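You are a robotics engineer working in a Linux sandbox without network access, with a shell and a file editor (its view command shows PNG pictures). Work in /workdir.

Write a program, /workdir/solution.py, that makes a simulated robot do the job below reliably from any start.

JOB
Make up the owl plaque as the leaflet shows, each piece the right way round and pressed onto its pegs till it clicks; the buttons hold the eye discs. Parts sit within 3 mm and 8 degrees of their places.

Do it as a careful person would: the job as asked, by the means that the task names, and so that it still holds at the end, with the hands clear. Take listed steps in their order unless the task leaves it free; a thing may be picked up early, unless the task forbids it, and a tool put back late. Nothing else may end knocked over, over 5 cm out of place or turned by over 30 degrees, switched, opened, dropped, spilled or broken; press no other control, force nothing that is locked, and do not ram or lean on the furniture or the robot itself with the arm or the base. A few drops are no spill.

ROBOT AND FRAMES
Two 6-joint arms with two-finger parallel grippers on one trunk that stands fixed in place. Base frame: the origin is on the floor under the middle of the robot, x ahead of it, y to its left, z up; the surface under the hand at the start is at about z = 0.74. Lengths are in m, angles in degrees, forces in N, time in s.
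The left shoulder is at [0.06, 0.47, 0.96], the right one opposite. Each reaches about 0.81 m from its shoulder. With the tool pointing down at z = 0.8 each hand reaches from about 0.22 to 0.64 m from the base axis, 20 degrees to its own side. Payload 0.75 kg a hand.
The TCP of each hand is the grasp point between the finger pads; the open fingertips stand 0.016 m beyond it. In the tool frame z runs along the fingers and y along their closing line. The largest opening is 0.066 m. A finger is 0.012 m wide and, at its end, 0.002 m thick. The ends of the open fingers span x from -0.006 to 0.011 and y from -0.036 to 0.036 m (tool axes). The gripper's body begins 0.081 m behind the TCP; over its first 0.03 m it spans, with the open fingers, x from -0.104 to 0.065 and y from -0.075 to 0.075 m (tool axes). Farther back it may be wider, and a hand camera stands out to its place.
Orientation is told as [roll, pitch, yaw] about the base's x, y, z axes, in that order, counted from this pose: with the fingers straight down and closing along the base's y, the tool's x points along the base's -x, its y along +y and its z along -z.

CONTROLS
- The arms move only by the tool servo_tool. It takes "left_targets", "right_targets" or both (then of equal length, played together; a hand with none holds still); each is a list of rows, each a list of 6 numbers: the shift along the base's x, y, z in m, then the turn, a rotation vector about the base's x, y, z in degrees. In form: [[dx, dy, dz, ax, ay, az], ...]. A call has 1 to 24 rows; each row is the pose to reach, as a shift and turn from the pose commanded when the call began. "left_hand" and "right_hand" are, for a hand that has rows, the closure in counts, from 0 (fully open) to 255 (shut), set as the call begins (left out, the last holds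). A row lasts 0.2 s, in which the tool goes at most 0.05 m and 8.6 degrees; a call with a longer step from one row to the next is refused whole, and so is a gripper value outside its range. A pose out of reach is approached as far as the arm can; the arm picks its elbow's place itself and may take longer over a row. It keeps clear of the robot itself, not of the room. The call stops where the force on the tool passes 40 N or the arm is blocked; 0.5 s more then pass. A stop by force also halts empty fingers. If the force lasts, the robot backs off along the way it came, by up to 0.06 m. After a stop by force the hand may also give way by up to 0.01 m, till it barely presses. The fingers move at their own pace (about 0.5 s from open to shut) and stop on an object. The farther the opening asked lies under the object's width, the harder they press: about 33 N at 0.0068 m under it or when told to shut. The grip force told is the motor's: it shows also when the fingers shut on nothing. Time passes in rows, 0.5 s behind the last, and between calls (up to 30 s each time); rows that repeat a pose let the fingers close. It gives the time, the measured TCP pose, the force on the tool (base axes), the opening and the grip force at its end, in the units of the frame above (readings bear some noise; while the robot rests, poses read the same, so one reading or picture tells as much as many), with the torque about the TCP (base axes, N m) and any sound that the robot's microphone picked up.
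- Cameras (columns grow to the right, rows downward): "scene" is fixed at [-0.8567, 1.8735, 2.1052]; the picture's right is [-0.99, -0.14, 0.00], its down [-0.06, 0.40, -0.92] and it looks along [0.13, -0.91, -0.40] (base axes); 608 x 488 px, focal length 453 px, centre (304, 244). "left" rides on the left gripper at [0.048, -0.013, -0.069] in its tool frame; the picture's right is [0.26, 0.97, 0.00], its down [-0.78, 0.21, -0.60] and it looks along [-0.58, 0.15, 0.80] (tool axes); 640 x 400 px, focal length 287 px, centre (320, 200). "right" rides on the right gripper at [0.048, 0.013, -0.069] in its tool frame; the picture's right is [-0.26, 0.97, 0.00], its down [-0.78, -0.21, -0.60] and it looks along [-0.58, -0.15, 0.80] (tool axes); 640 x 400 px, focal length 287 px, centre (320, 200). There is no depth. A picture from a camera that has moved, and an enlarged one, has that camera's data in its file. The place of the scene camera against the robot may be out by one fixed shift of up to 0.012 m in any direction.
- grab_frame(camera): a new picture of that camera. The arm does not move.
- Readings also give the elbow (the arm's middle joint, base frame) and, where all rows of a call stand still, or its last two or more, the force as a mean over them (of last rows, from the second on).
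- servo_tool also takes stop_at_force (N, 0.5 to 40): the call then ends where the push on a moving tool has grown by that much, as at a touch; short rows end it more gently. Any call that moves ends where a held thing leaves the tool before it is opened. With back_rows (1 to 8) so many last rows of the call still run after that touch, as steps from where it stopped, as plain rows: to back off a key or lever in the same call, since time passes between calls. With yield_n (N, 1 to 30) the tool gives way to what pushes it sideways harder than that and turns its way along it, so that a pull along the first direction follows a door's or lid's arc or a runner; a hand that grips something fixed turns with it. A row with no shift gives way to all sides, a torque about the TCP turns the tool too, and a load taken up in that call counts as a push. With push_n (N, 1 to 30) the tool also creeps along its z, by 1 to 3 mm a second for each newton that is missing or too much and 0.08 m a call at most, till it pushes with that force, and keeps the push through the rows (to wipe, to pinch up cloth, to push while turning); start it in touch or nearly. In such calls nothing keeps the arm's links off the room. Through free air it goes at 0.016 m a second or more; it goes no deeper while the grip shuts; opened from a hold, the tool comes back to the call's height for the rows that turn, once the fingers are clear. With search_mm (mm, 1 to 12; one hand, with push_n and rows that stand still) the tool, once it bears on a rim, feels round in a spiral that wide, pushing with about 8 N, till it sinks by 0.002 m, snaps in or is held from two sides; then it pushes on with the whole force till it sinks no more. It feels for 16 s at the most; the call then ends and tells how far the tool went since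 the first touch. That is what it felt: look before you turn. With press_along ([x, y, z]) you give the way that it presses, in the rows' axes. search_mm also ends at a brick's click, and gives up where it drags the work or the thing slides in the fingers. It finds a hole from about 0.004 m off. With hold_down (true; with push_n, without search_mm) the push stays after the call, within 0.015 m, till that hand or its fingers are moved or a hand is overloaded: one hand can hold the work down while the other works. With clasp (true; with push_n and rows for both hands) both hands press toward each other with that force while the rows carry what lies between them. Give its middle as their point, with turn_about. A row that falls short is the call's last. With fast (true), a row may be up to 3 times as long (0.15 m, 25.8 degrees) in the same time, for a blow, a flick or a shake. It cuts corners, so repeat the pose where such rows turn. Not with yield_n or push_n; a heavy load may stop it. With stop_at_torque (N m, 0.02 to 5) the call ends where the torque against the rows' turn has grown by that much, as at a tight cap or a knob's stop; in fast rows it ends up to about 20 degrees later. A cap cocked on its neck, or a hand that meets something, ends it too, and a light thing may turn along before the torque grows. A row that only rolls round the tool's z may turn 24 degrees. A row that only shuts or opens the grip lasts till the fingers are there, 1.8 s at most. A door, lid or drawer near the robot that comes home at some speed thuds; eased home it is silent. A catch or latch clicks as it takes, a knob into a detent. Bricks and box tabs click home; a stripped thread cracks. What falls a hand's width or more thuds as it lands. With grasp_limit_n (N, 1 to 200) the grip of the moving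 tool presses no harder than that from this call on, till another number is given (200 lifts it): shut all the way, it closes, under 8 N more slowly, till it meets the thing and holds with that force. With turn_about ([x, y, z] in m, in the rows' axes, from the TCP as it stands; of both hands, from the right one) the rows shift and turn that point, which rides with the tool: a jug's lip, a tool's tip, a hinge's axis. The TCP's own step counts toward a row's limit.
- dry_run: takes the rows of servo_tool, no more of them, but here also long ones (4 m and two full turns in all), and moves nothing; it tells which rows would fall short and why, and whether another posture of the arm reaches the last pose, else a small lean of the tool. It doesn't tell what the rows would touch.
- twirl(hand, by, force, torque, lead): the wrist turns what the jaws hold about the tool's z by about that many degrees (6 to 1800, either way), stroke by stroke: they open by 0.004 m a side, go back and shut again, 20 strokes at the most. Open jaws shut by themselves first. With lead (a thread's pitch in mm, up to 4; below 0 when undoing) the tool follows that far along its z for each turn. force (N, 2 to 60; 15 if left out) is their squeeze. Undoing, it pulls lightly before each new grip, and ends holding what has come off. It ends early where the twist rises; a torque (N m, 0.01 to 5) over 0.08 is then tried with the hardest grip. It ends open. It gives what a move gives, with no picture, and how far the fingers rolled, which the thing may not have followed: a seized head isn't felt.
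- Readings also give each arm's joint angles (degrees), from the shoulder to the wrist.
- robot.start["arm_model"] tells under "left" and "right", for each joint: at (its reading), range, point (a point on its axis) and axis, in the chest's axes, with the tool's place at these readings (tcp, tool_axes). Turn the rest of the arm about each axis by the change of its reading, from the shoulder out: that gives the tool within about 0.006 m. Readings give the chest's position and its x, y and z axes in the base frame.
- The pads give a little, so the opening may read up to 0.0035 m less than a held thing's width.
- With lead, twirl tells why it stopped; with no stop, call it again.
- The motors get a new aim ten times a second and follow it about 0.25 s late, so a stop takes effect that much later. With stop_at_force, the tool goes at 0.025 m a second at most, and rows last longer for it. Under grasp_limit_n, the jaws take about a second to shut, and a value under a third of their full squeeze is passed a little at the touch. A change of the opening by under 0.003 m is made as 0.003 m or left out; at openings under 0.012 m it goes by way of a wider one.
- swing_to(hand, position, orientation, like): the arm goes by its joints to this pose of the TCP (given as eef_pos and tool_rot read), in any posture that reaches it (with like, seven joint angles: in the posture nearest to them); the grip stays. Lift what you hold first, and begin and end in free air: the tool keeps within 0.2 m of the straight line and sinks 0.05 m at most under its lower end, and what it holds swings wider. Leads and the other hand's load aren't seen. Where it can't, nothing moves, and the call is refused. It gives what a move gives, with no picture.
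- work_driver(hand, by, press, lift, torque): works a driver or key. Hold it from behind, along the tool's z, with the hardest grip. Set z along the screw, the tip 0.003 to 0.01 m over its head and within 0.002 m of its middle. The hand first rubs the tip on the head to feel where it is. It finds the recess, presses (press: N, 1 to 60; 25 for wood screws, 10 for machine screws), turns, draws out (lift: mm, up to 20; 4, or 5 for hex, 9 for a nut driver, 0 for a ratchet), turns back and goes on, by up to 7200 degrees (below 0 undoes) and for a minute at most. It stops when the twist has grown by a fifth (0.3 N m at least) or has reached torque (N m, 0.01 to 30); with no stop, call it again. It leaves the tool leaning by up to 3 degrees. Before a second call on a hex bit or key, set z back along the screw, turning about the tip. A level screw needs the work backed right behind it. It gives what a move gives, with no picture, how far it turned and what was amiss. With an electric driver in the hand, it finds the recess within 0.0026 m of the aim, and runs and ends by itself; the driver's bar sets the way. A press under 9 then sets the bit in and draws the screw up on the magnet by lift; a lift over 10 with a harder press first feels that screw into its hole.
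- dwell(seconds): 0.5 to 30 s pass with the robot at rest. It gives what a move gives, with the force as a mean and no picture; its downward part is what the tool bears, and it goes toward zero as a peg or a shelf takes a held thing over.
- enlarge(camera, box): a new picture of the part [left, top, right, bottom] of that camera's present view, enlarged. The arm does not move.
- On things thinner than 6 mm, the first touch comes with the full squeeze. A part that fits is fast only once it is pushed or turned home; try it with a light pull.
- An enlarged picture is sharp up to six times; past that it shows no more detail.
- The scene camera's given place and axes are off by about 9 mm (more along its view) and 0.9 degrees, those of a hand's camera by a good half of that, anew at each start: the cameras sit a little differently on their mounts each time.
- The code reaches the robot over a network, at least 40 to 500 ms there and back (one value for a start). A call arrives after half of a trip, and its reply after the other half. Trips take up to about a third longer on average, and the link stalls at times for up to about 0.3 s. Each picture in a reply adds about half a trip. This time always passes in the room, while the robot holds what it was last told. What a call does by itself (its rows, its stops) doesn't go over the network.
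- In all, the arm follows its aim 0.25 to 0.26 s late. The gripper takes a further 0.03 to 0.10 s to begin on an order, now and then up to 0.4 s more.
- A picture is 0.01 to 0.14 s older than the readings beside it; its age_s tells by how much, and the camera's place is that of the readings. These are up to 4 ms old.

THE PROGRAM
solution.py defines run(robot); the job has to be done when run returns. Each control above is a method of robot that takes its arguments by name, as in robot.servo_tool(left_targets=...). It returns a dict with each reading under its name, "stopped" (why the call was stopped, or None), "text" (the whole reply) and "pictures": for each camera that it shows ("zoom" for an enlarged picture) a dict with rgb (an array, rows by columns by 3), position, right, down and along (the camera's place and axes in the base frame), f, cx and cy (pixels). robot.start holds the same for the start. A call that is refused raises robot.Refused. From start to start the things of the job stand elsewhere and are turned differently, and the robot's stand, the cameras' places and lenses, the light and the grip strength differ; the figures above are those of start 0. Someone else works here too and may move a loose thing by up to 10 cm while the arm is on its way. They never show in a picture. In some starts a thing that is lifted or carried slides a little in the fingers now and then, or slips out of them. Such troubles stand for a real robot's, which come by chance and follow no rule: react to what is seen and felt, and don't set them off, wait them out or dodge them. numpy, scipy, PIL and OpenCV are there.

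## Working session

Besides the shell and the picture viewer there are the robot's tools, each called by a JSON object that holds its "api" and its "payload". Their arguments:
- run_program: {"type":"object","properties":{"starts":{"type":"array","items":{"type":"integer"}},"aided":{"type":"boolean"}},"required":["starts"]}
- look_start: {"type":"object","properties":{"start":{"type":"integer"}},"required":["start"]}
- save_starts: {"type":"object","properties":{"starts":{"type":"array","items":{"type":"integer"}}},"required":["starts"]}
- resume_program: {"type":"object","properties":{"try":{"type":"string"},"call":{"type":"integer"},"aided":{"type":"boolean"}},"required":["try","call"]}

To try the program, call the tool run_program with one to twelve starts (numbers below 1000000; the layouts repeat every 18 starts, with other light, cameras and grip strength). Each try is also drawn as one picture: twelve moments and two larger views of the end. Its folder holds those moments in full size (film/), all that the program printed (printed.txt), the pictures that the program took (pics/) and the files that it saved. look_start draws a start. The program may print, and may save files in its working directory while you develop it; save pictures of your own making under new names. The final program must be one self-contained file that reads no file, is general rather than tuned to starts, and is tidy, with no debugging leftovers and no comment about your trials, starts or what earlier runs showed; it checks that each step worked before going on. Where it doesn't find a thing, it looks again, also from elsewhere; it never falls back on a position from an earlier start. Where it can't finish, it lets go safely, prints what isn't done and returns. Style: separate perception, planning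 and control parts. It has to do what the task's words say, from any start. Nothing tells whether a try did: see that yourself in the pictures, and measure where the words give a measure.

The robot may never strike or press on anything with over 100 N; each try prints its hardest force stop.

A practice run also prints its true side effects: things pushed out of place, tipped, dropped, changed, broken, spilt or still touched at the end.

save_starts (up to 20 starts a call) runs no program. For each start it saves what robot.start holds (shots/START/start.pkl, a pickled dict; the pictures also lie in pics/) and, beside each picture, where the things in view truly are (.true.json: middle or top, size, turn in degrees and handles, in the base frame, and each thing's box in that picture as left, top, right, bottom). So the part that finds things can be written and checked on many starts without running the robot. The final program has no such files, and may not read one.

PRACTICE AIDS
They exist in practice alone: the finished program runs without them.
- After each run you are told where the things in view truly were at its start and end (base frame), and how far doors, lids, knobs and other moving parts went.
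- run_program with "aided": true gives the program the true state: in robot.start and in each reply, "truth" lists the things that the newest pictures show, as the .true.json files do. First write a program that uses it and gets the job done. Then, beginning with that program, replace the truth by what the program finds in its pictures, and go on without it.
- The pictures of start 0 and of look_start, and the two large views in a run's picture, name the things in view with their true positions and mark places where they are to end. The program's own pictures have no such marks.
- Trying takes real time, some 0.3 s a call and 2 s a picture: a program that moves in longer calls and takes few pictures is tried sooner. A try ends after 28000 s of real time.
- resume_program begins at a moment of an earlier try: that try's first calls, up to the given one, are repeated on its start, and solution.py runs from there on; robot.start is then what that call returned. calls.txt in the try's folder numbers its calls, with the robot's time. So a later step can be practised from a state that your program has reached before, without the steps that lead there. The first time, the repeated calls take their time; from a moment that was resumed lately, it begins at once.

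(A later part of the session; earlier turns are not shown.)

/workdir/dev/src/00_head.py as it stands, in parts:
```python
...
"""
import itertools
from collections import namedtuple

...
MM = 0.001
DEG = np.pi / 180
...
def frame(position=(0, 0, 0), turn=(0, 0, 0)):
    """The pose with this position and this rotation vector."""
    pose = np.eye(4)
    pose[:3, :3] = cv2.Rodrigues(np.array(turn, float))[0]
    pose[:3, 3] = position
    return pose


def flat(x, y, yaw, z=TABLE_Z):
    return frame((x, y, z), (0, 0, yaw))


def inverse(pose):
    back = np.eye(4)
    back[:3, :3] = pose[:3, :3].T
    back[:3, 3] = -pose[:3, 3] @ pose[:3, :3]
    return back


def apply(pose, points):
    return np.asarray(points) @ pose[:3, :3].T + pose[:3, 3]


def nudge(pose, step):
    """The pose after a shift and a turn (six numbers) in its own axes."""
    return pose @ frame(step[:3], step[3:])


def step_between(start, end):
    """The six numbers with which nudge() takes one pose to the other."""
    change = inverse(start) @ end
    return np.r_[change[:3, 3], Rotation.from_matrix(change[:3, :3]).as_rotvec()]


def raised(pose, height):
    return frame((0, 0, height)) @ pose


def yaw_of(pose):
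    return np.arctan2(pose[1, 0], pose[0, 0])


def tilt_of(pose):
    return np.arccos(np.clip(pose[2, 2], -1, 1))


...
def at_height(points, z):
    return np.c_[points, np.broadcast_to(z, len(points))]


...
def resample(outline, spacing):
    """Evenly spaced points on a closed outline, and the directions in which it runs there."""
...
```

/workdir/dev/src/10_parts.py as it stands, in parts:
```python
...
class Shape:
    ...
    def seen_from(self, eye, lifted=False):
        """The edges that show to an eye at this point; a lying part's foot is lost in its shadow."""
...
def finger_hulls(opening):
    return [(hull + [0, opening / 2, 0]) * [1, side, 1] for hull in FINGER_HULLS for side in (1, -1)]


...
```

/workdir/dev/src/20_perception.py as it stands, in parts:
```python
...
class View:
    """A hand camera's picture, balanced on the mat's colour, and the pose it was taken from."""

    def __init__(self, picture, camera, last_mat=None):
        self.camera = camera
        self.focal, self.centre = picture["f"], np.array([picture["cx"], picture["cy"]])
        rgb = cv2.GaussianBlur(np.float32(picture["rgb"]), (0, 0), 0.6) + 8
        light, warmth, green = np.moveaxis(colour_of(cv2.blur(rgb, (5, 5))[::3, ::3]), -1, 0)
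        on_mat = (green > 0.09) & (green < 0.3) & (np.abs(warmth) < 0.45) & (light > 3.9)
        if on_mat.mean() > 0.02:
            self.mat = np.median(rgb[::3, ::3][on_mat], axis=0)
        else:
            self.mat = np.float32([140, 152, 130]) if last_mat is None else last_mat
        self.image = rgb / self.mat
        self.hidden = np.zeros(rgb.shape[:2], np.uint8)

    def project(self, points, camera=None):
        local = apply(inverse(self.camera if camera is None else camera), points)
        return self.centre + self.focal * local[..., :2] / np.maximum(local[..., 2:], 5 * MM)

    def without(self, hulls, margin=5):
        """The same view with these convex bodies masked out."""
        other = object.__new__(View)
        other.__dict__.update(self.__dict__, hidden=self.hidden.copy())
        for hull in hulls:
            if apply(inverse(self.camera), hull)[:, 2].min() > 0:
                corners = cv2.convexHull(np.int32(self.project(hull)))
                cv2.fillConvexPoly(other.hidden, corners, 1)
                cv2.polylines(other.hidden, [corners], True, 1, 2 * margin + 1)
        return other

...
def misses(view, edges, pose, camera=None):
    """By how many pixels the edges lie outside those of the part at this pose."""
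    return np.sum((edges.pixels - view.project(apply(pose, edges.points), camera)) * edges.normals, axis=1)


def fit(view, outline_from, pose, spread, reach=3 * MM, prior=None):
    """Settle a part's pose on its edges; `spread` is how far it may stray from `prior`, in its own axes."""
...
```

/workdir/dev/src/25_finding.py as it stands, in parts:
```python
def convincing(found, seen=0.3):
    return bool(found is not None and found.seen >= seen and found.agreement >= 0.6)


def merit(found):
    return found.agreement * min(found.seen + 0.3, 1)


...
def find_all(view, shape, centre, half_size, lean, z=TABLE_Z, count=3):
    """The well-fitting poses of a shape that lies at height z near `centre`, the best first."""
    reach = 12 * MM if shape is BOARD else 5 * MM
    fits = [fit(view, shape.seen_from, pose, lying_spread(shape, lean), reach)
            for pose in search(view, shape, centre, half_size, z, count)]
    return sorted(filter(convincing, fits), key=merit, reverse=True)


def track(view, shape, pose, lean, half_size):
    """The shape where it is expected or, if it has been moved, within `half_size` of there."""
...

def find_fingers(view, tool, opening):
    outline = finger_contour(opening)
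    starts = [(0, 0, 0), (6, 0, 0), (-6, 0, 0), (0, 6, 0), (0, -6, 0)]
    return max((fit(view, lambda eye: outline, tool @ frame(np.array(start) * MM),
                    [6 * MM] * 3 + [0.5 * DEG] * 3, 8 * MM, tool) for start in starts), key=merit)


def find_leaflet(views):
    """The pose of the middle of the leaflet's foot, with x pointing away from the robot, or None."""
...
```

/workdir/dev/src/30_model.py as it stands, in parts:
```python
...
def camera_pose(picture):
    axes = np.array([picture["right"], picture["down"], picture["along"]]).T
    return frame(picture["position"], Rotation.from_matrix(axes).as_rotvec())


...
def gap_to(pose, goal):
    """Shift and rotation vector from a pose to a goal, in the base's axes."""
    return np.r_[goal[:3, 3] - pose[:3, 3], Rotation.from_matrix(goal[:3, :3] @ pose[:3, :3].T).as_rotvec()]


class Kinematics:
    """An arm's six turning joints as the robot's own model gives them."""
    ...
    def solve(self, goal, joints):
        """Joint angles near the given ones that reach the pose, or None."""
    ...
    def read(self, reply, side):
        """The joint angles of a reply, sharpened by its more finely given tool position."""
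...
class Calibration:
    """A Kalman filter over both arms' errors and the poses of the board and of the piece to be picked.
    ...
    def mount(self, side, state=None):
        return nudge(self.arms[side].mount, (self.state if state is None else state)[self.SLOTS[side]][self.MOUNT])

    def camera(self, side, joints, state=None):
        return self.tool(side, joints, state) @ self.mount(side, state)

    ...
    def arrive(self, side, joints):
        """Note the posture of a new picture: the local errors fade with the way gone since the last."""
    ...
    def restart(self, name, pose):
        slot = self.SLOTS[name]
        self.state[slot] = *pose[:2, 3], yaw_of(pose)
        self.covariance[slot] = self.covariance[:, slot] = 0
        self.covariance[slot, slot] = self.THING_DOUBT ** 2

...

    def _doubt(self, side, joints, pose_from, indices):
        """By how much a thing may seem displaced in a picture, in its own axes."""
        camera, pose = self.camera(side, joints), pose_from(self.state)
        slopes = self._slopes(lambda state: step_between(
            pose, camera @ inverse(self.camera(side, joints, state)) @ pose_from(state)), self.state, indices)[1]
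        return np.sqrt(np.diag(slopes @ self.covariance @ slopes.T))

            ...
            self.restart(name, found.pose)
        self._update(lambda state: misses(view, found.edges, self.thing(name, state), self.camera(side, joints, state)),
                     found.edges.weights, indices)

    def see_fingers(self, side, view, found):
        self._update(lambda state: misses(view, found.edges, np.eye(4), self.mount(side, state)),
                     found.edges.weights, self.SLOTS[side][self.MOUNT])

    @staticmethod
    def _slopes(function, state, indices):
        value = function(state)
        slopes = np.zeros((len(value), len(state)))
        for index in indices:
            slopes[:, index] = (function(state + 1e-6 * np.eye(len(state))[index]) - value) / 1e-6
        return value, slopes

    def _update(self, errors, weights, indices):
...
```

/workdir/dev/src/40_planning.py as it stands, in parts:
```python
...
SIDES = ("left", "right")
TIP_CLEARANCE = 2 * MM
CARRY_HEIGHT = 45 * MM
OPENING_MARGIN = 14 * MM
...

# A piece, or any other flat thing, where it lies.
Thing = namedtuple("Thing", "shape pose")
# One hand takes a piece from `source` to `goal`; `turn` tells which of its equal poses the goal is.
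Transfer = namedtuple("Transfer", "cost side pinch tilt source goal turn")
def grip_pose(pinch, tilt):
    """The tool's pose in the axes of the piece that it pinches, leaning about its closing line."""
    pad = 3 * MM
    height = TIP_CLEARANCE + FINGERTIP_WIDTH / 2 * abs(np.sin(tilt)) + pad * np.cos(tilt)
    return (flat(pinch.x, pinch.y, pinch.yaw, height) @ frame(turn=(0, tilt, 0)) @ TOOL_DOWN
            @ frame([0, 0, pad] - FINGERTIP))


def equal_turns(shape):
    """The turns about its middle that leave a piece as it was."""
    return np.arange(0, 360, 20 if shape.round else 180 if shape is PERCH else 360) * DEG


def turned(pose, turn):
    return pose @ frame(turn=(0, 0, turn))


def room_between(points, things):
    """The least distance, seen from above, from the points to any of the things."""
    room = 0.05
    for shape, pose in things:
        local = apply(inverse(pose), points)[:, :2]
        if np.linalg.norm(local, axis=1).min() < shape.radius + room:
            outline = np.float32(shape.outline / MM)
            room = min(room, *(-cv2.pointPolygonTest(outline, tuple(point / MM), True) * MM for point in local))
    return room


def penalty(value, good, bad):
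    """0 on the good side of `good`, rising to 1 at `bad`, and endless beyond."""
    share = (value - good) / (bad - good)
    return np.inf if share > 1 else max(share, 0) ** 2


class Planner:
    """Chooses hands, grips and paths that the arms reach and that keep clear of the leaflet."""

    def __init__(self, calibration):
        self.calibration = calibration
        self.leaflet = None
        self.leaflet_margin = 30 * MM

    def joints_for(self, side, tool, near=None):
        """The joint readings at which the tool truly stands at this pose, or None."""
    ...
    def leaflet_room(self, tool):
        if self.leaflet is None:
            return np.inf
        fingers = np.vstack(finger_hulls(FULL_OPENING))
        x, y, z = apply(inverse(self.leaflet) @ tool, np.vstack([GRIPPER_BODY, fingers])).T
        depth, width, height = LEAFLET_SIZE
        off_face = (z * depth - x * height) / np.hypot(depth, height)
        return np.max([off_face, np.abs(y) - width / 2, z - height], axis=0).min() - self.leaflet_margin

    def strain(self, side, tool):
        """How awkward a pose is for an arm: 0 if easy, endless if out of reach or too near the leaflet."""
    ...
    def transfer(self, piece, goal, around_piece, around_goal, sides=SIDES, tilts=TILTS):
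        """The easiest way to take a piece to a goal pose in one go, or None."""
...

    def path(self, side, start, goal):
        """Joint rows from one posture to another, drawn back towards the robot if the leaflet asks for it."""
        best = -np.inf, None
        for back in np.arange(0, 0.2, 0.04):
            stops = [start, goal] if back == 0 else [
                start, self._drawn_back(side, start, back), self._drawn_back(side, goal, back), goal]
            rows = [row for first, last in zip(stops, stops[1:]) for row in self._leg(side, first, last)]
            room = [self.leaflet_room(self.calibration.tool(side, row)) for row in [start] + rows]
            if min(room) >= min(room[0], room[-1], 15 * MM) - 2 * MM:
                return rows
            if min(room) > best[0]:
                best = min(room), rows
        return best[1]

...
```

```bash
cd /workdir; cut -c1-175 runs/007_start3/printed.txt | awk 'NR<=24 || (NR>40 && NR%2==0)' | head -100
```

```text
clock: 8.7
left_eef_pos: [0.2996, 0.3502, 1.0021]
left_tool_rot: [-0.2, 0.5, 0.0]
left_contact_force: [4.2, -1.6, 1.2]
left_torque: [0.15, 0.08, 0.02]
left_gripper_width: 0.066
left_gripper_force: 0.0
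left_joint angles: [26.3, -15.8, 0.0, 117.9, 0.4, 78.2, 26.2]
left_elbow: [0.0379, 0.481, 1.265]
right_eef_pos: [0.36, -0.1515, 0.8486]
right_tool_rot: [-0.1, 0.3, 19.7]
right_contact_force: [1.3, 1.3, 2.6]
right_torque: [-0.1, 0.15, -0.01]
right_gripper_width: 0.066
right_gripper_force: 0.1
right_joint angles: [46.7, 25.5, 0.0, 95.9, 0.1, 58.9, 26.9]
right_elbow: [0.1859, -0.337, 1.2051]
chest position: [0.0001, 0.0, 0.96]
chest axes: [[1.0, 0.0, 0.0], [0.0, 1.0, 0.0], [0.0, 0.0, 1.0]]
swing    qc [0. 0. 0. 0. 0. 0.] q [-0.16  0.17  0.02  0.06  0.18  0.1 ] p [ 0.  -1.5 -1.4] F [1.3, 1.3, 2.6] 8.7
zero     qc [0. 0. 0. 0. 0. 0.] q [-0.12  0.2   0.06 -0.03  0.14  0.1 ] p [-0.1 -1.6 -1.8] F [0.7, 1.5, 3.1] 9.5
zero     qc [0. 0. 0. 0. 0. 0.] q [-0.13  0.23  0.08 -0.02  0.18  0.09] p [-0.3 -1.9 -2.1] F [1.3, 1.5, 2.2] 10.3
zero     qc [0. 0. 0. 0. 0. 0.] q [-0.13  0.23  0.13 -0.02  0.12  0.09] p [-0.4 -1.9 -2.3] F [0.7, 0.3, 3.3] 11.1
zero     qc [0. 0. 0. 0. 0. 0.] q [-0.13  0.23  0.16 -0.02  0.07  0.09] p [-0.4 -2.  -2.5] F [1.0, 0.5, 2.3] 11.9
j1       qc [0.3 0.  0.  0.  0.  0. ] q [ 0.11  0.47  0.36 -0.11  0.11  0.18] p [-2.8 -2.3 -5.2] F [-3.6, -4.0, 0.9] 35.3
j1       qc [0.6 0.  0.  0.  0.  0. ] q [ 0.39  0.53  0.29 -0.01  0.16 -0.1 ] p [-4.5 -0.5 -5.3] F [-2.1, -0.8, 1.0] 36.9
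j1       qc [0.9 0.  0.  0.  0.  0. ] q [ 0.66  0.54  0.27 -0.02 -0.01 -0.07] p [-5.5  1.4 -5.3] F [1.4, 0.8, 2.1] 38.5
j1       qc [1.2 0.  0.  0.  0.  0. ] q [ 1.11  0.55  0.28 -0.02  0.05 -0.09] p [-8.2  3.5 -5.4] F [0.2, -0.6, 0.2] 40.1
j1       qc [1.5 0.  0.  0.  0.  0. ] q [ 1.38  0.62  0.22 -0.01  0.06  0.19] p [-9.6  5.  -5.7] F [-1.6, -2.1, -0.1] 41.7
j1       qc [1.2 0.  0.  0.  0.  0. ] q [ 1.38  0.61  0.24 -0.01  0.07  0.19] p [-9.7  4.9 -5.7] F [-1.8, -2.6, 0.4] 43.3
j1       qc [0.9 0.  0.  0.  0.  0. ] q [ 1.08  0.59  0.25 -0.05  0.1  -0.1 ] p [-8.   3.2 -5.6] F [-2.8, -2.8, 1.0] 44.9
j1       qc [0.6 0.  0.  0.  0.  0. ] q [ 0.71  0.6   0.25  0.07  0.07 -0.17] p [-6.2  1.6 -5.7] F [-0.9, 0.3, 0.8] 46.5
j1       qc [0.3 0.  0.  0.  0.  0. ] q [ 0.59  0.58  0.24  0.1   0.27 -0.08] p [-6.   0.6 -5.5] F [-4.1, -2.7, 1.2] 48.1
j1       qc [0. 0. 0. 0. 0. 0.] q [-0.    0.6   0.23  0.14  0.26 -0.19] p [-2.7 -2.3 -5.6] F [0.3, 0.4, 1.3] 49.7
j1       qc [-0.3  0.   0.   0.   0.   0. ] q [-0.25  0.61  0.27  0.18  0.18 -0.32] p [-1.4 -3.5 -5.8] F [-1.1, -0.5, 0.5] 51.3
j1       qc [-0.6  0.   0.   0.   0.   0. ] q [-0.42  0.6   0.26  0.01  0.23 -0.16] p [-0.2 -4.8 -5.7] F [-0.3, 0.4, 1.2] 53.1
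j1       qc [-0.9  0.   0.   0.   0.   0. ] q [-0.74  0.6   0.31  0.16  0.17 -0.26] p [ 1.2 -6.2 -5.9] F [0.4, -0.2, 0.9] 54.7
j1       qc [-0.6  0.   0.   0.   0.   0. ] q [-0.75  0.6   0.32  0.16  0.16 -0.27] p [ 1.2 -6.3 -6. ] F [1.0, 0.4, -0.1] 56.3
j1       qc [-0.3  0.   0.   0.   0.   0. ] q [-0.26  0.65  0.3  -0.21  0.13  0.08] p [-0.6 -4.4 -6.3] F [-0.1, 0.6, 0.3] 57.9
j1       qc [0. 0. 0. 0. 0. 0.] q [-0.24  0.66  0.29  0.09  0.17 -0.3 ] p [-1.4 -3.8 -6.3] F [1.4, 0.3, 0.9] 59.6
j5       qc [0.  0.  0.  0.  0.3 0. ] q [-0.19  0.66  0.29  0.09  0.37 -0.17] p [-2.2 -4.  -6.3] F [-2.3, -1.6, -0.3] 61.3
j5       qc [0.  0.  0.  0.  0.6 0. ] q [-0.12  0.66  0.29  0.1   0.37 -0.09] p [-2.6 -3.6 -6.3] F [2.1, 2.4, 1.0] 62.9
j5       qc [0.  0.  0.  0.  0.9 0. ] q [-0.1   0.67  0.44  0.07  0.38 -0.02] p [-3.3 -4.3 -7. ] F [3.1, 3.1, 0.5] 64.5
j5       qc [0.  0.  0.  0.  1.2 0. ] q [-0.1   0.65  0.51  0.07  0.46  0.03] p [-3.8 -4.8 -7.2] F [1.6, 1.6, -0.8] 66.1
j5       qc [0.  0.  0.  0.  1.5 0. ] q [-0.1   0.67  0.65 -0.3   1.16  0.21] p [-5.2 -8.  -7.8] F [0.0, -1.0, -1.1] 67.8
j5       qc [0.  0.  0.  0.  1.2 0. ] q [-0.07  0.66  0.64 -0.23  1.16  0.21] p [-5.5 -7.7 -7.7] F [-3.5, -4.8, -1.0] 69.3
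j5       qc [0.  0.  0.  0.  0.9 0. ] q [-0.1   0.64  0.57 -0.13  0.78  0.23] p [-4.3 -6.3 -7.3] F [0.3, -0.3, 1.1] 71.0
j5       qc [0.  0.  0.  0.  0.6 0. ] q [-0.1   0.66  0.56 -0.13  0.77  0.23] p [-4.3 -6.2 -7.4] F [1.0, 0.1, 1.4] 72.6
j5       qc [0.  0.  0.  0.  0.3 0. ] q [-0.08  0.65  0.56 -0.12  0.29  0.24] p [-3.3 -4.9 -7.4] F [-1.7, -2.5, 0.9] 74.2
j5       qc [0. 0. 0. 0. 0. 0.] q [-0.08  0.68  0.51 -0.08  0.3   0.23] p [-3.2 -4.7 -7.4] F [-1.9, -3.2, 0.7] 75.8
j5       qc [ 0.   0.   0.   0.  -0.3  0. ] q [-0.06  0.66  0.35 -0.1  -0.29 -0.15] p [-1.2 -2.3 -6.6] F [1.9, 3.0, -0.2] 77.4
j5       qc [ 0.   0.   0.   0.  -0.6  0. ] q [-0.05  0.69  0.33 -0.12 -0.31 -0.19] p [-1.1 -2.2 -6.7] F [-4.9, -3.6, 0.4] 79.0
j5       qc [ 0.   0.   0.   0.  -0.9  0. ] q [-0.03  0.73  0.26 -0.2  -0.39 -0.11] p [-0.6 -1.8 -6.7] F [-2.0, -1.0, 0.5] 80.6
j5       qc [ 0.   0.   0.   0.  -0.6  0. ] q [-0.03  0.73  0.25 -0.06 -0.45 -0.1 ] p [-0.7 -1.3 -6.7] F [-3.8, -4.6, 0.3] 82.2
j5       qc [ 0.   0.   0.   0.  -0.3  0. ] q [-0.02  0.74  0.24 -0.05 -0.45 -0.1 ] p [-0.7 -1.2 -6.7] F [-0.1, 0.6, 0.8] 83.8
j5       qc [0. 0. 0. 0. 0. 0.] q [-0.02  0.74  0.23 -0.1  -0.25 -0.08] p [-1.1 -1.8 -6.7] F [1.2, 0.4, -0.5] 85.4
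j3       qc [0.  0.  0.3 0.  0.  0. ] q [-0.03  0.74  0.4  -0.11 -0.19 -0.09] p [-1.9 -2.8 -7.4] F [1.1, 1.9, 0.9] 87.0
j3       qc [0.  0.  0.6 0.  0.  0. ] q [-0.01  0.73  0.64  0.08 -0.14 -0.18] p [-3.5 -3.5 -8.4] F [2.6, 2.6, 0.8] 88.8
j3       qc [0.  0.  0.9 0.  0.  0. ] q [-0.02  0.73  0.97  0.06 -0.12 -0.18] p [-4.9 -5.2 -9.8] F [2.8, 2.8, 0.1] 90.4
j3       qc [0.  0.  1.2 0.  0.  0. ] q [-0.02  0.75  1.5  -0.04 -0.3  -0.21] p [ -6.6  -7.4 -12.2] F [3.2, 3.0, 0.8] 92.1
j3       qc [0.  0.  1.5 0.  0.  0. ] q [-0.03  0.75  1.58 -0.02 -0.31 -0.22] p [ -6.9  -7.8 -12.6] F [2.3, 3.9, 1.2] 93.7
j3       qc [0.  0.  1.2 0.  0.  0. ] q [-0.01  0.74  1.65 -0.03 -0.23 -0.2 ] p [ -7.5  -8.2 -12.8] F [-1.8, -1.5, 0.1] 95.3
j3       qc [0.  0.  0.9 0.  0.  0. ] q [-0.02  0.77  1.45 -0.04  0.16 -0.21] p [ -7.5  -8.4 -12.1] F [-5.3, -4.9, -0.7] 97.0
j3       qc [0.  0.  0.6 0.  0.  0. ] q [-0.03  0.73  1.32 -0.13 -0.02 -0.19] p [ -6.2  -7.5 -11.3] F [-0.5, -0.3, 0.2] 98.9
j3       qc [0.  0.  0.3 0.  0.  0. ] q [-0.03  0.77  1.08 -0.11  0.04 -0.19] p [ -5.4  -6.6 -10.6] F [-4.5, -5.1, -0.8] 100.5
j3       qc [0. 0. 0. 0. 0. 0.] q [ 0.    0.76  0.61 -0.12  0.07 -0.12] p [-3.6 -4.3 -8.5] F [0.0, -0.5, -0.5] 102.1
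j3       qc [ 0.   0.  -0.3  0.   0.   0. ] q [-0.    0.77  0.27 -0.08  0.19 -0.18] p [-2.5 -3.  -7.1] F [-4.4, -4.4, -2.0] 103.6
j3       qc [ 0.   0.  -0.6  0.   0.   0. ] q [-0.02  0.76  0.27 -0.03 -0.01 -0.2 ] p [-2.  -2.5 -7. ] F [-1.8, -2.4, -1.1] 105.2
j3       qc [ 0.   0.  -0.9  0.   0.   0. ] q [-0.03  0.74 -0.3  -0.04  0.18 -0.21] p [ 0.1 -0.4 -4.3] F [-5.5, -5.1, 0.0] 107.1
j3       qc [ 0.   0.  -0.6  0.   0.   0. ] q [-0.03  0.76 -0.36 -0.02  0.27 -0.21] p [ 0.1 -0.3 -4.2] F [2.4, 2.6, 1.6] 108.7
j3       qc [ 0.   0.  -0.3  0.   0.   0. ] q [-0.02  0.82 -0.2  -0.05 -0.06 -0.19] p [ 0.1 -0.3 -5.4] F [2.4, 2.2, 0.9] 110.3
j3       qc [0. 0. 0. 0. 0. 0.] q [-0.04  0.83 -0.13 -0.04 -0.07 -0.21] p [-0.1 -0.7 -5.8] F [2.4, 3.2, 2.1] 111.9
j2       qc [0.  0.3 0.  0.  0.  0. ] q [ 0.    0.81  0.18 -0.11 -0.11 -0.17] p [-1.4 -1.9 -7. ] F [1.3, 1.7, 1.6] 113.5
j2       qc [0.  0.6 0.  0.  0.  0. ] q [-0.04  0.94  0.26  0.11 -0.17 -0.3 ] p [-2.  -2.1 -8.3] F [-2.3, -2.7, 0.6] 115.0
j2       qc [0.  0.9 0.  0.  0.  0. ] q [-0.03  1.15  0.29 -0.15 -0.16 -0.08] p [ -2.   -3.1 -10.1] F [0.3, -1.2, 2.2] 116.8
j2       qc [0.  1.2 0.  0.  0.  0. ] q [-0.    1.73  0.27 -0.    0.18 -0.16] p [ -4.   -4.3 -14.3] F [-4.8, -5.2, 0.4] 118.3
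j2       qc [0.  1.5 0.  0.  0.  0. ] q [ 0.    1.74  0.26 -0.    0.17 -0.15] p [ -4.   -4.2 -14.4] F [-1.4, -1.6, 0.4] 119.9
j2       qc [0.  1.2 0.  0.  0.  0. ] q [ 0.    1.76  0.26 -0.    0.16 -0.15] p [ -4.   -4.2 -14.5] F [-3.0, -2.8, 1.3] 121.5
j2       qc [0.  0.9 0.  0.  0.  0. ] q [ 0.    1.79  0.19 -0.12  0.08 -0.12] p [ -3.3  -4.  -14.5] F [2.0, 1.1, 1.0] 123.2
j2       qc [0.  0.6 0.  0.  0.  0. ] q [ 0.01  1.78  0.21 -0.14  0.05 -0.12] p [ -3.3  -4.  -14.5] F [-1.9, -2.7, -0.6] 124.8
j2       qc [0.  0.3 0.  0.  0.  0. ] q [ 0.01  1.76  0.2  -0.12  0.1  -0.12] p [ -3.4  -4.  -14.3] F [4.2, 4.2, -0.6] 126.5
j2       qc [0. 0. 0. 0. 0. 0.] q [ 0.    1.71  0.24 -0.09  0.15 -0.08] p [ -3.6  -4.2 -14. ] F [2.9, 2.4, -2.8] 128.1
j2       qc [ 0.  -0.3  0.   0.   0.   0. ] q [-0.01  1.46  0.22 -0.05 -0.12 -0.1 ] p [ -2.5  -3.  -12.1] F [3.0, 3.0, -4.2] 129.8
j2       qc [ 0.  -0.6  0.   0.   0.   0. ] q [-0.01  1.36  0.25 -0.1   0.25 -0.08] p [ -3.3  -4.  -11.4] F [3.2, 5.6, -3.0] 131.3
j2       qc [ 0.  -0.9  0.   0.   0.   0. ] q [-0.02  0.99  0.2  -0.08  0.31 -0.09] p [-2.7 -3.4 -8.4] F [2.3, 2.5, -3.7] 132.9
j2       qc [ 0.  -0.6  0.   0.   0.   0. ] q [ 0.01  0.85  0.3  -0.07 -0.11 -0.08] p [-2.1 -2.4 -7.8] F [6.2, 6.3, -1.7] 134.6
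j2       qc [ 0.  -0.3  0.   0.   0.   0. ] q [-0.01  0.85  0.55 -0.21 -0.21 -0.1 ] p [-2.5 -3.7 -8.9] F [1.1, 0.7, -2.1] 136.2
j2       qc [0. 0. 0. 0. 0. 0.] q [-0.02  0.83  0.55 -0.08  0.09 -0.19] p [-3.4 -4.2 -8.7] F [-3.0, -2.8, -0.6] 137.7
```

```bash
cd /workdir; python - <<'E'
import re
p='dev/src/20_perception.py'; s=open(p).read()
s=s.replace('''    """A hand camera's picture, balanced on the mat's colour, and the pose it was taken from."""

    def __init__(self, picture, camera, last_mat=None):
        self.camera = camera
''','''    """A hand camera's picture, balanced on the mat's colour, and the posture it was taken in."""

    def __init__(self, picture, side, joints, calibration, last_mat):
        self.side, self.joints, self.calibration = side, joints, calibration
        self.refresh()
''')
s=s.replace('''            self.mat = np.float32([140, 152, 130]) if last_mat is None else last_mat
''','''            self.mat = last_mat
''')
s=s.replace('''    def project(self, points, camera=None):
''','''    def refresh(self):
        """Take the tool's and the camera's poses from the calibration as it now stands."""
        self.tool = self.calibration.tool(self.side, self.joints)
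        self.camera = self.tool @ self.calibration.mount(self.side)
        return self

    def project(self, points, camera=None):
''')
s=s.replace('''    def without(self, hulls, margin=5):
        """The same view with these convex bodies masked out."""
        other = object.__new__(View)
        other.__dict__.update(self.__dict__, hidden=self.hidden.copy())
''','''    def without(self, hulls, margin=5):
        """The same view with these convex bodies masked out."""
        other = copy.copy(self.refresh())
        other.hidden = self.hidden.copy()
''')
open(p,'w').write(s)
p='dev/src/00_head.py'; s=open(p).read()
s=s.replace("import itertools\n","import copy\nimport itertools\n")
open(p,'w').write(s)
p='dev/src/30_model.py'; s=open(p).read()
a=s.index('    def _doubt('); b=s.index('    @staticmethod')
s=s[:a]+'''    def _doubt(self, view, pose_from, indices):
        """By how much a thing may seem displaced in a picture, in its own axes."""
        pose = pose_from(self.state)
        slopes = self._slopes(lambda state: step_between(
            pose, view.camera @ inverse(self.camera(view.side, view.joints, state)) @ pose_from(state)),
            self.state, indices)[1]
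        return np.sqrt(np.diag(slopes @ self.covariance @ slopes.T))

    def lean(self, view, pose):
        """How far the height and the two tilts of a thing lying at this pose may seem to be out."""
        return 1.5 * self._doubt(view, lambda state: pose, self.SLOTS[view.side])[2:5] + [0.3 * MM, 0.05 * DEG, 0.05 * DEG]

    def see_thing(self, view, name, found):
        """Take in the edges of the board or the piece; one that has been moved is started afresh."""
        indices = np.r_[self.SLOTS[view.side], self.SLOTS[name]]
        doubt = self._doubt(view, lambda state: self.thing(name, state), indices)[[0, 1, 5]]
        jump = step_between(self.thing(name), found.pose)[[0, 1, 5]]
        if np.any(np.abs(jump) > np.minimum(3 * doubt + [MM, MM, DEG], [0.05, 0.05, 0.2])):
            self.restart(name, found.pose)
        self._update(lambda state: misses(view, found.edges, self.thing(name, state),
                                          self.camera(view.side, view.joints, state)), found.edges.weights, indices)

    def see_fingers(self, view, found):
        self._update(lambda state: misses(view, found.edges, view.tool, view.tool @ self.mount(view.side, state)),
                     found.edges.weights, self.SLOTS[view.side][self.MOUNT])

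'''+s[b:]
open(p,'w').write(s)
p='dev/src/25_finding.py'; s=open(p).read()
s=s.replace('''def find_fingers(view, tool, opening):''','''def find_fingers(view, opening):''').replace('''tool @ frame(np.array(start) * MM),
                    [6 * MM] * 3 + [0.5 * DEG] * 3, 8 * MM, tool)''','''view.tool @ frame(np.array(start) * MM),
                    [6 * MM] * 3 + [0.5 * DEG] * 3, 8 * MM, view.tool)''')
open(p,'w').write(s)
E
cat > dev/src/35_scene.py <<'E'
# ======================================================================================
# The scene
# ======================================================================================

# A piece, or any other flat thing, where it lies.
Thing = namedtuple("Thing", "shape pose")


def hulls_of(things):
    return [apply(pose, shape.corners) for shape, pose in things]


def outline_of(thing):
    return apply(thing.pose, at_height(resample(thing.shape.outline, 4 * MM)[0], 0))


def room_between(points, things):
    """The least distance, seen from above, from the points to any of the things."""
    room = 0.05
    for shape, pose in things:
        local = apply(inverse(pose), points)[:, :2]
        if np.linalg.norm(local, axis=1).min() < shape.radius + room:
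            outline = np.float32(shape.outline / MM)
            room = min(room, *(-cv2.pointPolygonTest(outline, tuple(point / MM), True) * MM for point in local))
    return room


class Scene:
    """Where the leaflet, the board and the loose pieces are, and which places have been filled."""
    MIDDLE, HALF_SIZE = (0.44, 0.0), (0.30, 0.56)

    def __init__(self, calibration):
        self.calibration = calibration
        self.leaflet = None
        self.board_found = False
        self.loose, self.filled = [], []

    @property
    def board(self):
        return self.calibration.thing("board")

    def seated(self):
        return [Thing(place.shape, self.board @ place.pose) for place in self.filled]

    def wanted(self, shape):
        return sum(place.shape is shape for step in STEPS for place in step) - sum(
            place.shape is shape for place in self.filled)

    def others(self, piece):
        return [thing for thing in self.loose if thing is not piece]

    def _without_leaflet(self, view):
        if self.leaflet is None:
            return view
        depth, width, height = LEAFLET_SIZE
        corners = [(x, y, z) for x, z in ((0, 0), (depth / 3, height / 3)) for y in (-width / 2, width / 2)]
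        return view.without([apply(self.leaflet, corners)], margin=0)

    def see_board(self, view, covers=()):
        """Look for the board, where it was or anywhere else, and calibrate on it."""
        clear = view.without(hulls_of(covers))
        if self.board_found:
            lean = self.calibration.lean(clear, self.board)
            found = track(clear.without(hulls_of(self.seated())), BOARD, self.board, lean, 0.12)
        else:
            lean = self.calibration.lean(clear, flat(*self.MIDDLE, 0))
            found = next(iter(find_all(clear, BOARD, self.MIDDLE, self.HALF_SIZE, lean)), None)
        if not convincing(found, seen=0.1 if self.board_found else 0.45):
            return False
        self.calibration.see_thing(clear, "board", found)
        self.board_found = True
        view.refresh()
        return True

    def see_piece(self, view, piece, half_size):
        """The piece as this view shows it, within `half_size` of where it was, or None."""
        clear = view.without(hulls_of(self.others(piece) + self.seated()), margin=0)
        found = track(clear, piece.shape, piece.pose, self.calibration.lean(clear, piece.pose), half_size)
        if not convincing(found):
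            return None
        self.calibration.see_thing(clear, "piece", found)
        view.refresh()
        seen = Thing(piece.shape, self.calibration.thing("piece"))
        self.loose = self.others(piece) + [seen]
        return seen

    def see_held(self, view, shape, held):
        """The pose of the piece in the tool's axes, or None; it slides only in the plane of the pads."""
        view.refresh()
        found = fit(view, lambda eye: shape.seen_from(eye, lifted=True), view.tool @ held,
                    [MM, MM, 0.5 * MM, 1.5 * DEG, 1.5 * DEG, 1e-4 if shape.round else 3 * DEG])
        return inverse(view.tool) @ found.pose if found.agreement > 0.45 else None

    def take_stock(self, views):
        """Find the pieces that are still loose, each in the view that shows it best."""
        sightings = []
        for view in views:
            clear = self._without_leaflet(view.without(hulls_of(self.seated())))
            lean = self.calibration.lean(clear, flat(*self.MIDDLE, 0))
            for shape in filter(self.wanted, PIECES):
                for found in find_all(clear, shape, self.MIDDLE, self.HALF_SIZE, lean, count=self.wanted(shape) + 2):
                    sightings.append((merit(found), Thing(shape, flat(*found.pose[:2, 3], yaw_of(found.pose)))))
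        self.loose = []
        for _, thing in sorted(sightings, key=lambda sighting: -sighting[0]):
            room = room_between(thing.pose[None, :3, 3], self.loose + [Thing(BOARD, self.board)])
            if room > 0 and sum(other.shape is thing.shape for other in self.loose) < self.wanted(thing.shape):
                self.loose.append(thing)


E
python - <<'E'
p='/workdir/dev/src/40_planning.py'; s=open(p).read()
a=s.index('def room_between'); b=s.index('def penalty')
s=s[:a]+s[b:]
s=s.replace('''# A piece, or any other flat thing, where it lies.
Thing = namedtuple("Thing", "shape pose")
''','')
s=s.replace('''    def __init__(self, calibration):
        self.calibration = calibration
        self.leaflet = None
''','''    def __init__(self, calibration, scene):
        self.calibration, self.scene = calibration, scene
''').replace('self.leaflet is None','self.scene.leaflet is None').replace('inverse(self.leaflet)','inverse(self.scene.leaflet)')
s=s.replace('CARRY_HEIGHT = 45 * MM','CARRY_HEIGHT = 50 * MM')
s=s.replace('''def equal_turns''','''def viewpoint(target, yaw, tilt, way):
    """The tool's pose from which its fingers point at the target from this far away."""
    return frame(target, (0, 0, yaw)) @ frame(turn=(0, tilt, 0)) @ TOOL_DOWN @ frame((0, 0, -way))


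def equal_turns''')
open(p,'w').write(s)
E
cat > dev/src/50_control.py <<'E'
# ======================================================================================
# Control
# ======================================================================================

class Trouble(Exception):
    """A step did not work out."""


class Hand:
    """One arm and its gripper.

    A joint comes to rest short of its aim, by its slack against the way it went plus a droop that
    changes with the posture. The hand learns the droop as it moves and aims past its goal by both.
    """
    SLACK = np.array([0.18, 0.8, 0.42, 0.2, 0.42, 0.2]) * DEG

    def __init__(self, robot, side, calibration):
        self.robot, self.side, self.calibration = robot, side, calibration
        self.arm = calibration.arms[side]
        self._note(robot.start)
        self.aim, self.droop = self.joints, np.zeros(6)
        self.mat = np.float32([140, 152, 130])

    @property
    def tool(self):
        return self.calibration.tool(self.side, self.joints)

    def _note(self, reply):
        self.joints = self.arm.read(reply, self.side)
        self.opening = reply[self.side + "_gripper_width"]

    def look(self, reply=None):
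        """A new view, with the fingers masked out."""
        picture = (reply or self.robot.grab_frame(camera=self.side))["pictures"][self.side]
        self.joints = self.arm.solve(camera_pose(picture) @ inverse(self.arm.mount), self.joints)
        self.calibration.arrive(self.side, self.joints)
        view = View(picture, self.side, self.joints, self.calibration, self.mat)
        self.mat = view.mat
        return view.without([apply(view.tool, hull) for hull in finger_hulls(self.opening)], margin=3)

    def _rows(self, aims):
        """The aims, with as many others in between as the longest allowed row asks for."""
        rows = []
        for first, last in itertools.pairwise([self.aim] + list(aims)):
            gap = gap_to(self.arm.pose(first), self.arm.pose(last))
            count = int(max(np.linalg.norm(gap[:3]) / 0.045, np.linalg.norm(gap[3:]) / (8 * DEG))) + 1
            rows.extend(np.linspace(first, last, count + 1)[1:])
        return rows

    def _send(self, aims, **options):
        rows = self._rows(aims)
        for first in range(0, len(rows), 18):
            chunk, origin = rows[first:first + 18], self.arm.pose(self.aim)
            targets = [(gap_to(origin, self.arm.pose(row)) / [1, 1, 1, DEG, DEG, DEG]).tolist() for row in chunk]
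            reply = self.robot.servo_tool(**{self.side + "_targets": targets}, **options)
            self._note(reply)
            if reply["stopped"] or "out of reach" in reply["text"]:
                self.aim = self.joints
                break
            self.aim = chunk[-1]
        return reply

    def _learn(self, before):
        lag, way = self.aim - self.joints, self.joints - before
        moved = np.abs(way) > 0.12 * DEG
        gain = np.where(np.abs(way) > DEG, 0.9, 0.6)
        self.droop = np.where(moved, self.droop + gain * (lag - np.sign(way) * self.SLACK - self.droop),
                              np.clip(self.droop, lag - self.SLACK, lag + self.SLACK))

    def follow(self, rows, **options):
        """Go through these postures, taking up each joint's slack where it turns back."""
        before, lag, aims = self.joints, self.aim - self.joints, []
        for previous, row in itertools.pairwise([before] + list(rows)):
            way = row - previous
            lag = np.where(np.abs(way) > 0.04 * DEG, self.droop + np.sign(way) * self.SLACK, lag)
            aims.append(row + lag)
        reply = self._send(aims, **options)
        if reply["stopped"]:
            raise Trouble(f"the {self.side} arm was stopped: {reply['stopped']}")
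        self._learn(previous if len(rows) > 1 else before)
        return reply

    def swing(self, joints):
        """Go to a posture through free air; this also makes the robot's own aim known again."""
        pose, before = self.arm.pose(joints), self.joints
        angles = Rotation.from_matrix((pose @ TOOL_DOWN)[:3, :3]).as_euler("xyz", degrees=True)
        self._note(self.robot.swing_to(hand=self.side, position=pose[:3, 3].tolist(), orientation=angles.tolist(),
                                       like=np.insert(joints / DEG, 2, 0).tolist()))
        self.aim = joints
        self._learn(before)

    def grip(self, opening, **options):
        counts = int(round(255 * np.clip(1 - opening / FULL_OPENING, 0, 1)))
        return self._send([self.aim] * 4, **{self.side + "_hand": counts}, **options)


E
grep -n "def fit" -A3 dev/src/20_perception.py | head
```

```text
124:def fit(view, outline_from, pose, spread, reach=3 * MM, prior=None):
125-    """Settle a part's pose on its edges; `spread` is how far it may stray from `prior`, in its own axes."""
126-    prior, spread = pose if prior is None else prior, np.array(spread)
127-    scale = view.focal / np.linalg.norm(pose[:3, 3] - view.camera[:3, 3])
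```

```bash
cd /workdir; python - <<'E'
p='/workdir/dev/src/50_control.py'; s=open(p).read()
s=s.replace('''        before, lag, aims = self.joints, self.aim - self.joints, []
        for previous, row in itertools.pairwise([before] + list(rows)):
            way = row - previous
            lag = np.where(np.abs(way) > 0.04 * DEG, self.droop + np.sign(way) * self.SLACK, lag)
            aims.append(row + lag)
''','''        lag, sense, turning_point, aims = self.aim - self.joints, np.zeros(6), self.joints, []
        for previous, row in itertools.pairwise([self.joints] + list(rows)):
            way = np.sign(row - previous) * (np.abs(row - previous) > 0.04 * DEG)
            turns = (way != 0) & (way != sense)
            sense, turning_point = np.where(turns, way, sense), np.where(turns, previous, turning_point)
            aims.append(row + np.where(sense == 0, lag, self.droop + sense * self.SLACK))
''').replace("self._learn(previous if len(rows) > 1 else before)","self._learn(turning_point)")
open(p,'w').write(s)
E
cat > dev/src/60_job.py <<'E'
# ======================================================================================
# The job
# ======================================================================================

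class Job:
    """Surveys the mat, then takes the pieces to their places one after another."""
    # Postures for the survey, for the left hand: x, y and z of the tool, and its lean in degrees.
    LOOKOUTS = [(0.28, 0.20, 1.00, 12), (0.40, 0.26, 1.00, 0), (0.42, 0.10, 0.98, -8)]
    REST = (0.30, 0.46, 1.00, 0)

    def __init__(self, robot):
        self.robot = robot
        self.calibration = Calibration({side: Kinematics(robot.start, side) for side in SIDES})
        self.scene = Scene(self.calibration)
        self.planner = Planner(self.calibration, self.scene)
        self.hands = {side: Hand(robot, side, self.calibration) for side in SIDES}
        self.busy = None

    # ---- moving ----

    def posture(self, side, x, y, z, lean):
        return self.planner.joints_for(side, viewpoint((x, y if side == "left" else -y, z), 0, lean * DEG, 0))

    def use(self, side):
        """The hand of this side, once the other is out of its way."""
        if self.busy not in (None, side):
            self.rest(self.hands[self.busy])
        self.busy = side
        return self.hands[side]

    def rest(self, hand):
        self.travel(hand, self.posture(hand.side, *self.REST))

    def travel(self, hand, joints):
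        hand.follow(self.planner.path(hand.side, hand.joints, joints))

    def go(self, hand, tool):
        joints = self.planner.joints_for(hand.side, tool)
        if joints is None:
            raise Trouble("a pose is out of reach")
        self.travel(hand, joints)

    def steer(self, hand, tool, tolerance=np.inf, tries=6):
        """A short straight move, repeated until the tool stands within the tolerance."""
        for attempt in range(tries):
            gap = gap_to(hand.tool, tool)
            if attempt and np.linalg.norm(gap * [1, 1, 1, 0.04, 0.04, 0.04]) < tolerance:
                return
            hand.follow(self.planner.line(hand.side, hand.joints, tool))

    # ---- survey ----

    def survey(self):
        for side, hand in self.hands.items():
            view = hand.look(self.robot.start)
            view.hidden[:] = 0
            self.calibration.see_fingers(view, find_fingers(view, hand.opening))
            hand.swing(self.posture(side, *self.REST))
        views = []
        for side in SIDES:
            hand = self.use(side)
            for lookout in self.LOOKOUTS:
                self.travel(hand, self.posture(side, *lookout))
                views.append(hand.look())
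                self.scene.see_board(views[-1])
            self.scene.leaflet = find_leaflet([view.refresh() for view in views])
            for tool in self.planner.board_views(side):
                self.go(hand, tool)
                self.scene.see_board(hand.look())
        self.scene.leaflet = find_leaflet([view.refresh() for view in views])
        self.planner.leaflet_margin = 8 * MM
        self.scene.take_stock(views)

    # ---- picking ----

    def pick(self, move, piece):
        hand = self.use(move.side)
        grip = grip_pose(move.pinch, move.tilt)
        turn = inverse(piece.pose) @ move.source
        self.calibration.restart("piece", piece.pose)
        self.go(hand, raised(move.source @ grip, CARRY_HEIGHT))
        hand.grip(min(move.pinch.width + OPENING_MARGIN, FULL_OPENING))
        for height in 16 * MM, 7 * MM, 0:
            piece = self.scene.see_piece(hand.look(), piece, 0.12)
            if piece is None:
                raise Trouble("piece not seen")
            self.steer(hand, raised(piece.pose @ turn @ grip, height), 2 * MM if height else 1 * MM)
        piece = self.scene.see_piece(hand.look(), piece, 0.02)
        hand.grip(0)
        view = hand.look()
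        held = self.scene.see_held(view, piece.shape, inverse(view.tool) @ piece.pose @ turn)
        self.scene.loose = self.scene.others(piece)
        self.steer(hand, raised(hand.tool, CARRY_HEIGHT))
        return hand, held

    def sight(self, hand, shape, held):
        view = hand.look()
        held = self.scene.see_held(view, shape, held)
        self.scene.see_board(view, [Thing(shape, view.tool @ held)])
        return held

    def line_up(self, hand, place, turn, held):
        def goal(height):
            return raised(turned(self.scene.board @ place.pose, turn), height) @ inverse(held)

        self.go(hand, goal(CARRY_HEIGHT - 8 * MM))
        for height in 16 * MM, 6 * MM, 2 * MM:
            held = self.sight(hand, place.shape, held)
            self.steer(hand, goal(place.peg_height + height), 2 * MM if height > 3 * MM else 0.7 * MM)
        return self.sight(hand, place.shape, held)

    def choose(self, step):
        options = []
        for place in step:
            for piece in self.scene.loose:
                if piece.shape is place.shape and not any(place is done for done in self.scene.filled):
                    move = self.planner.transfer(piece, self.scene.board @ place.pose, self.scene.others(piece) + [Thing(BOARD, self.scene.board)], [t for t in self.scene.seated() if t.pose[2, 3] > TABLE_Z + place.pose[2, 3] - MM])
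                    if move:
                        options.append((move, piece, place))
        return min(options, key=lambda option: option[0].cost)


E
python - <<'E'
p='/workdir/dev/src/40_planning.py'; s=open(p).read()
s=s.replace('''    def path(self, side, start, goal):''','''    def board_views(self, side):
        """Near views of the board, turned and leaning differently, on which an arm is calibrated."""
        views = []
        for yaws, tilts, way in (((-40, -20, 0), (0, 15), 0.16), ((100, 80, 60), (10, 20, 0), 0.10),
                                 ((-120, -100, -80), (10, 20, 0), 0.12), ((-20, 0, -50), (-12, 0, 20), 0.08)):
            options = [viewpoint(self.scene.board[:3, 3], yaw * DEG * (1 if side == "left" else -1), tilt * DEG, way)
                       for tilt in tilts for yaw in yaws]
            views += [tool for tool in options if self.strain(side, tool) < 1.5][:1]
        return views

    def line(self, side, start, tool):
        """Joint rows that take the tool straight to a near pose."""
        origin = self.calibration.tool(side, start)
        step = step_between(origin, tool)
        count = int(np.linalg.norm(step[:3]) / (15 * MM)) + 1
        rows = [self.joints_for(side, nudge(origin, step * (k + 1) / count), start) for k in range(count)]
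        if any(row is None for row in rows):
            raise Trouble("a pose is out of reach")
        return rows

    def path(self, side, start, goal):''')
open(p,'w').write(s)
E
cat > dev/probe.py <<'E'


# ---------------- development instrumentation ----------------
import pickle as _pk, time as _time, traceback as _tb
np.set_printoptions(precision=2, suppress=True, linewidth=190)
_LOG = []; _NOTES = []
_UNIT = np.array([MM, MM, MM, DEG, DEG, DEG])
class _Robot:
    def __init__(s, robot): s._r = robot; s.start = robot.start; s.Refused = robot.Refused; s.n = 0; s.truth = {}
    def __getattr__(s, name):
        def call(**k):
            o = getattr(s._r, name)(**k); s.n += 1
            _LOG.append((name, k, {a: b for a, b in o.items() if a != 'pictures'}, {c: {a: b for a, b in p.items() if a != 'rgb'} for c, p in o.get('pictures', {}).items()}))
            known = ('clock', 'left_', 'right_', 'chest')
            extra = [l for l in o['text'].split('\n') if l.strip() and not l.startswith(known)]
            if name != 'grab_frame' and (o.get('stopped') or extra): print(f'  [{s.n}] {name} stopped={o.get("stopped")} {extra}')
            return o
        return call
def _say(*a): print(f'[{_R.n}]', *a)
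def _wrap(cls, name, after):
    old = getattr(cls, name)
    def new(*a, **k):
        r = old(*a, **k); after(r, *a, **k); return r
    setattr(cls, name, new)
def _fmt(T): return f'({T[0,3]:.4f} {T[1,3]:.4f} {T[2,3]:.4f} yaw {yaw_of(T)/DEG:.1f} tilt {tilt_of(T)/DEG:.1f})'
_last = {}
def _keep(r, cal, view, name, found): _last['fit'] = found; _NOTES.append((_R.n, name, view.camera.copy(), found))
_wrap(Calibration, 'see_thing', _keep)
_wrap(Scene, 'see_board', lambda r, s, v, covers=(): _say('board', r, _fmt(s.board), f'seen {_last["fit"].seen:.2f} agr {_last["fit"].agreement:.2f}' if r else '', 'tipz %.1f' % ((apply(v.tool, FINGERTIP)[2] - TABLE_Z) / MM)))
_wrap(Scene, 'see_piece', lambda r, s, v, p, h: _say('piece', p.shape.name, r and _fmt(r.pose), f'seen {_last["fit"].seen:.2f} agr {_last["fit"].agreement:.2f}' if r else '', 'tipz %.1f' % ((apply(v.tool, FINGERTIP)[2] - TABLE_Z) / MM)))
_wrap(Scene, 'see_held', lambda r, s, v, sh, held: _say('held', None if r is None else step_between(held, r) / _UNIT))
_wrap(Scene, 'take_stock', lambda r, s, v: _say('stock', [(t.shape.name, _fmt(t.pose)) for t in s.loose], 'leaflet', None if s.leaflet is None else _fmt(s.leaflet)))
_wrap(Job, 'steer', lambda r, j, h, tool, *a, **k: _say('steer left', gap_to(h.tool, tool) / _UNIT, 'droop', h.droop / DEG))
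_wrap(Job, 'go', lambda r, j, h, tool, *a, **k: _say('go left', gap_to(h.tool, tool) / _UNIT, 'droop', h.droop / DEG))
_wrap(Hand, 'grip', lambda r, h, o, **k: _say('grip', o, '->', h.opening, r[h.side + '_gripper_force']))
def _main(robot, body):
    global _R
    _R = _Robot(robot)
    try: body(_R)
    except Exception: print(_tb.format_exc())
    _pk.dump((_LOG, [(n, a, c, tuple(f._replace(edges=tuple(f.edges)))) for n, a, c, f in _NOTES]), open('log.pkl', 'wb'))
E
cat > dev/x1.py <<'E'
def _body(robot):
    job = Job(robot); job.survey()
    for side in SIDES: print(side, job.calibration.state[Calibration.SLOTS[side]] / np.r_[[DEG]*12, _UNIT])
    for step in STEPS[:3]:
        move, piece, place = job.choose(step)
        print('MOVE', place.shape.name, move.side, 'cost', move.cost, 'tilt', move.tilt / DEG, move.pinch)
        hand, held = job.pick(move, piece)
        held = job.line_up(hand, place, move.turn, held)
        seat = turned(job.scene.board @ place.pose, move.turn)
        def state(tag): _say(tag, 'piece vs seat', step_between(seat, hand.tool @ held) / _UNIT, 'F', _LOG[-1][2].get(hand.side + '_contact_force'), 'w', hand.opening)
        state('lined up')
        reply = hand._send([hand.aim] * 8, push_n=15, press_along=[0, 0, -1]); print(reply['text'])
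        state('pushed')
        held = job.sight(hand, place.shape, held); state('seen')
        hand.aim = hand.joints
        hand.grip(move.pinch.width + 8 * MM); state('opened')
        job.steer(hand, raised(hand.tool, 0.045))
        job.scene.filled.append(place)
        view = hand.look(); job.scene.see_board(view)
        f = fit(view, place.shape.seen_from, job.scene.board @ place.pose, [.02, .02, .005, .05, .05, .2]); print('result', step_between(job.scene.board @ place.pose, f.pose) / _UNIT, f.seen, f.agreement)
        hand.swing(hand.joints + 0)
def run(robot): _main(robot, _body)
E
cat > dev/mk.sh <<'E'
#!/bin/bash
cd /workdir; cat dev/src/*.py dev/probe.py "$@" > solution.py; python -c "import ast;ast.parse(open('solution.py').read())"
E
chmod +x dev/mk.sh; dev/mk.sh dev/x1.py; python -c "
import solution"
```

```text
(no output)
```

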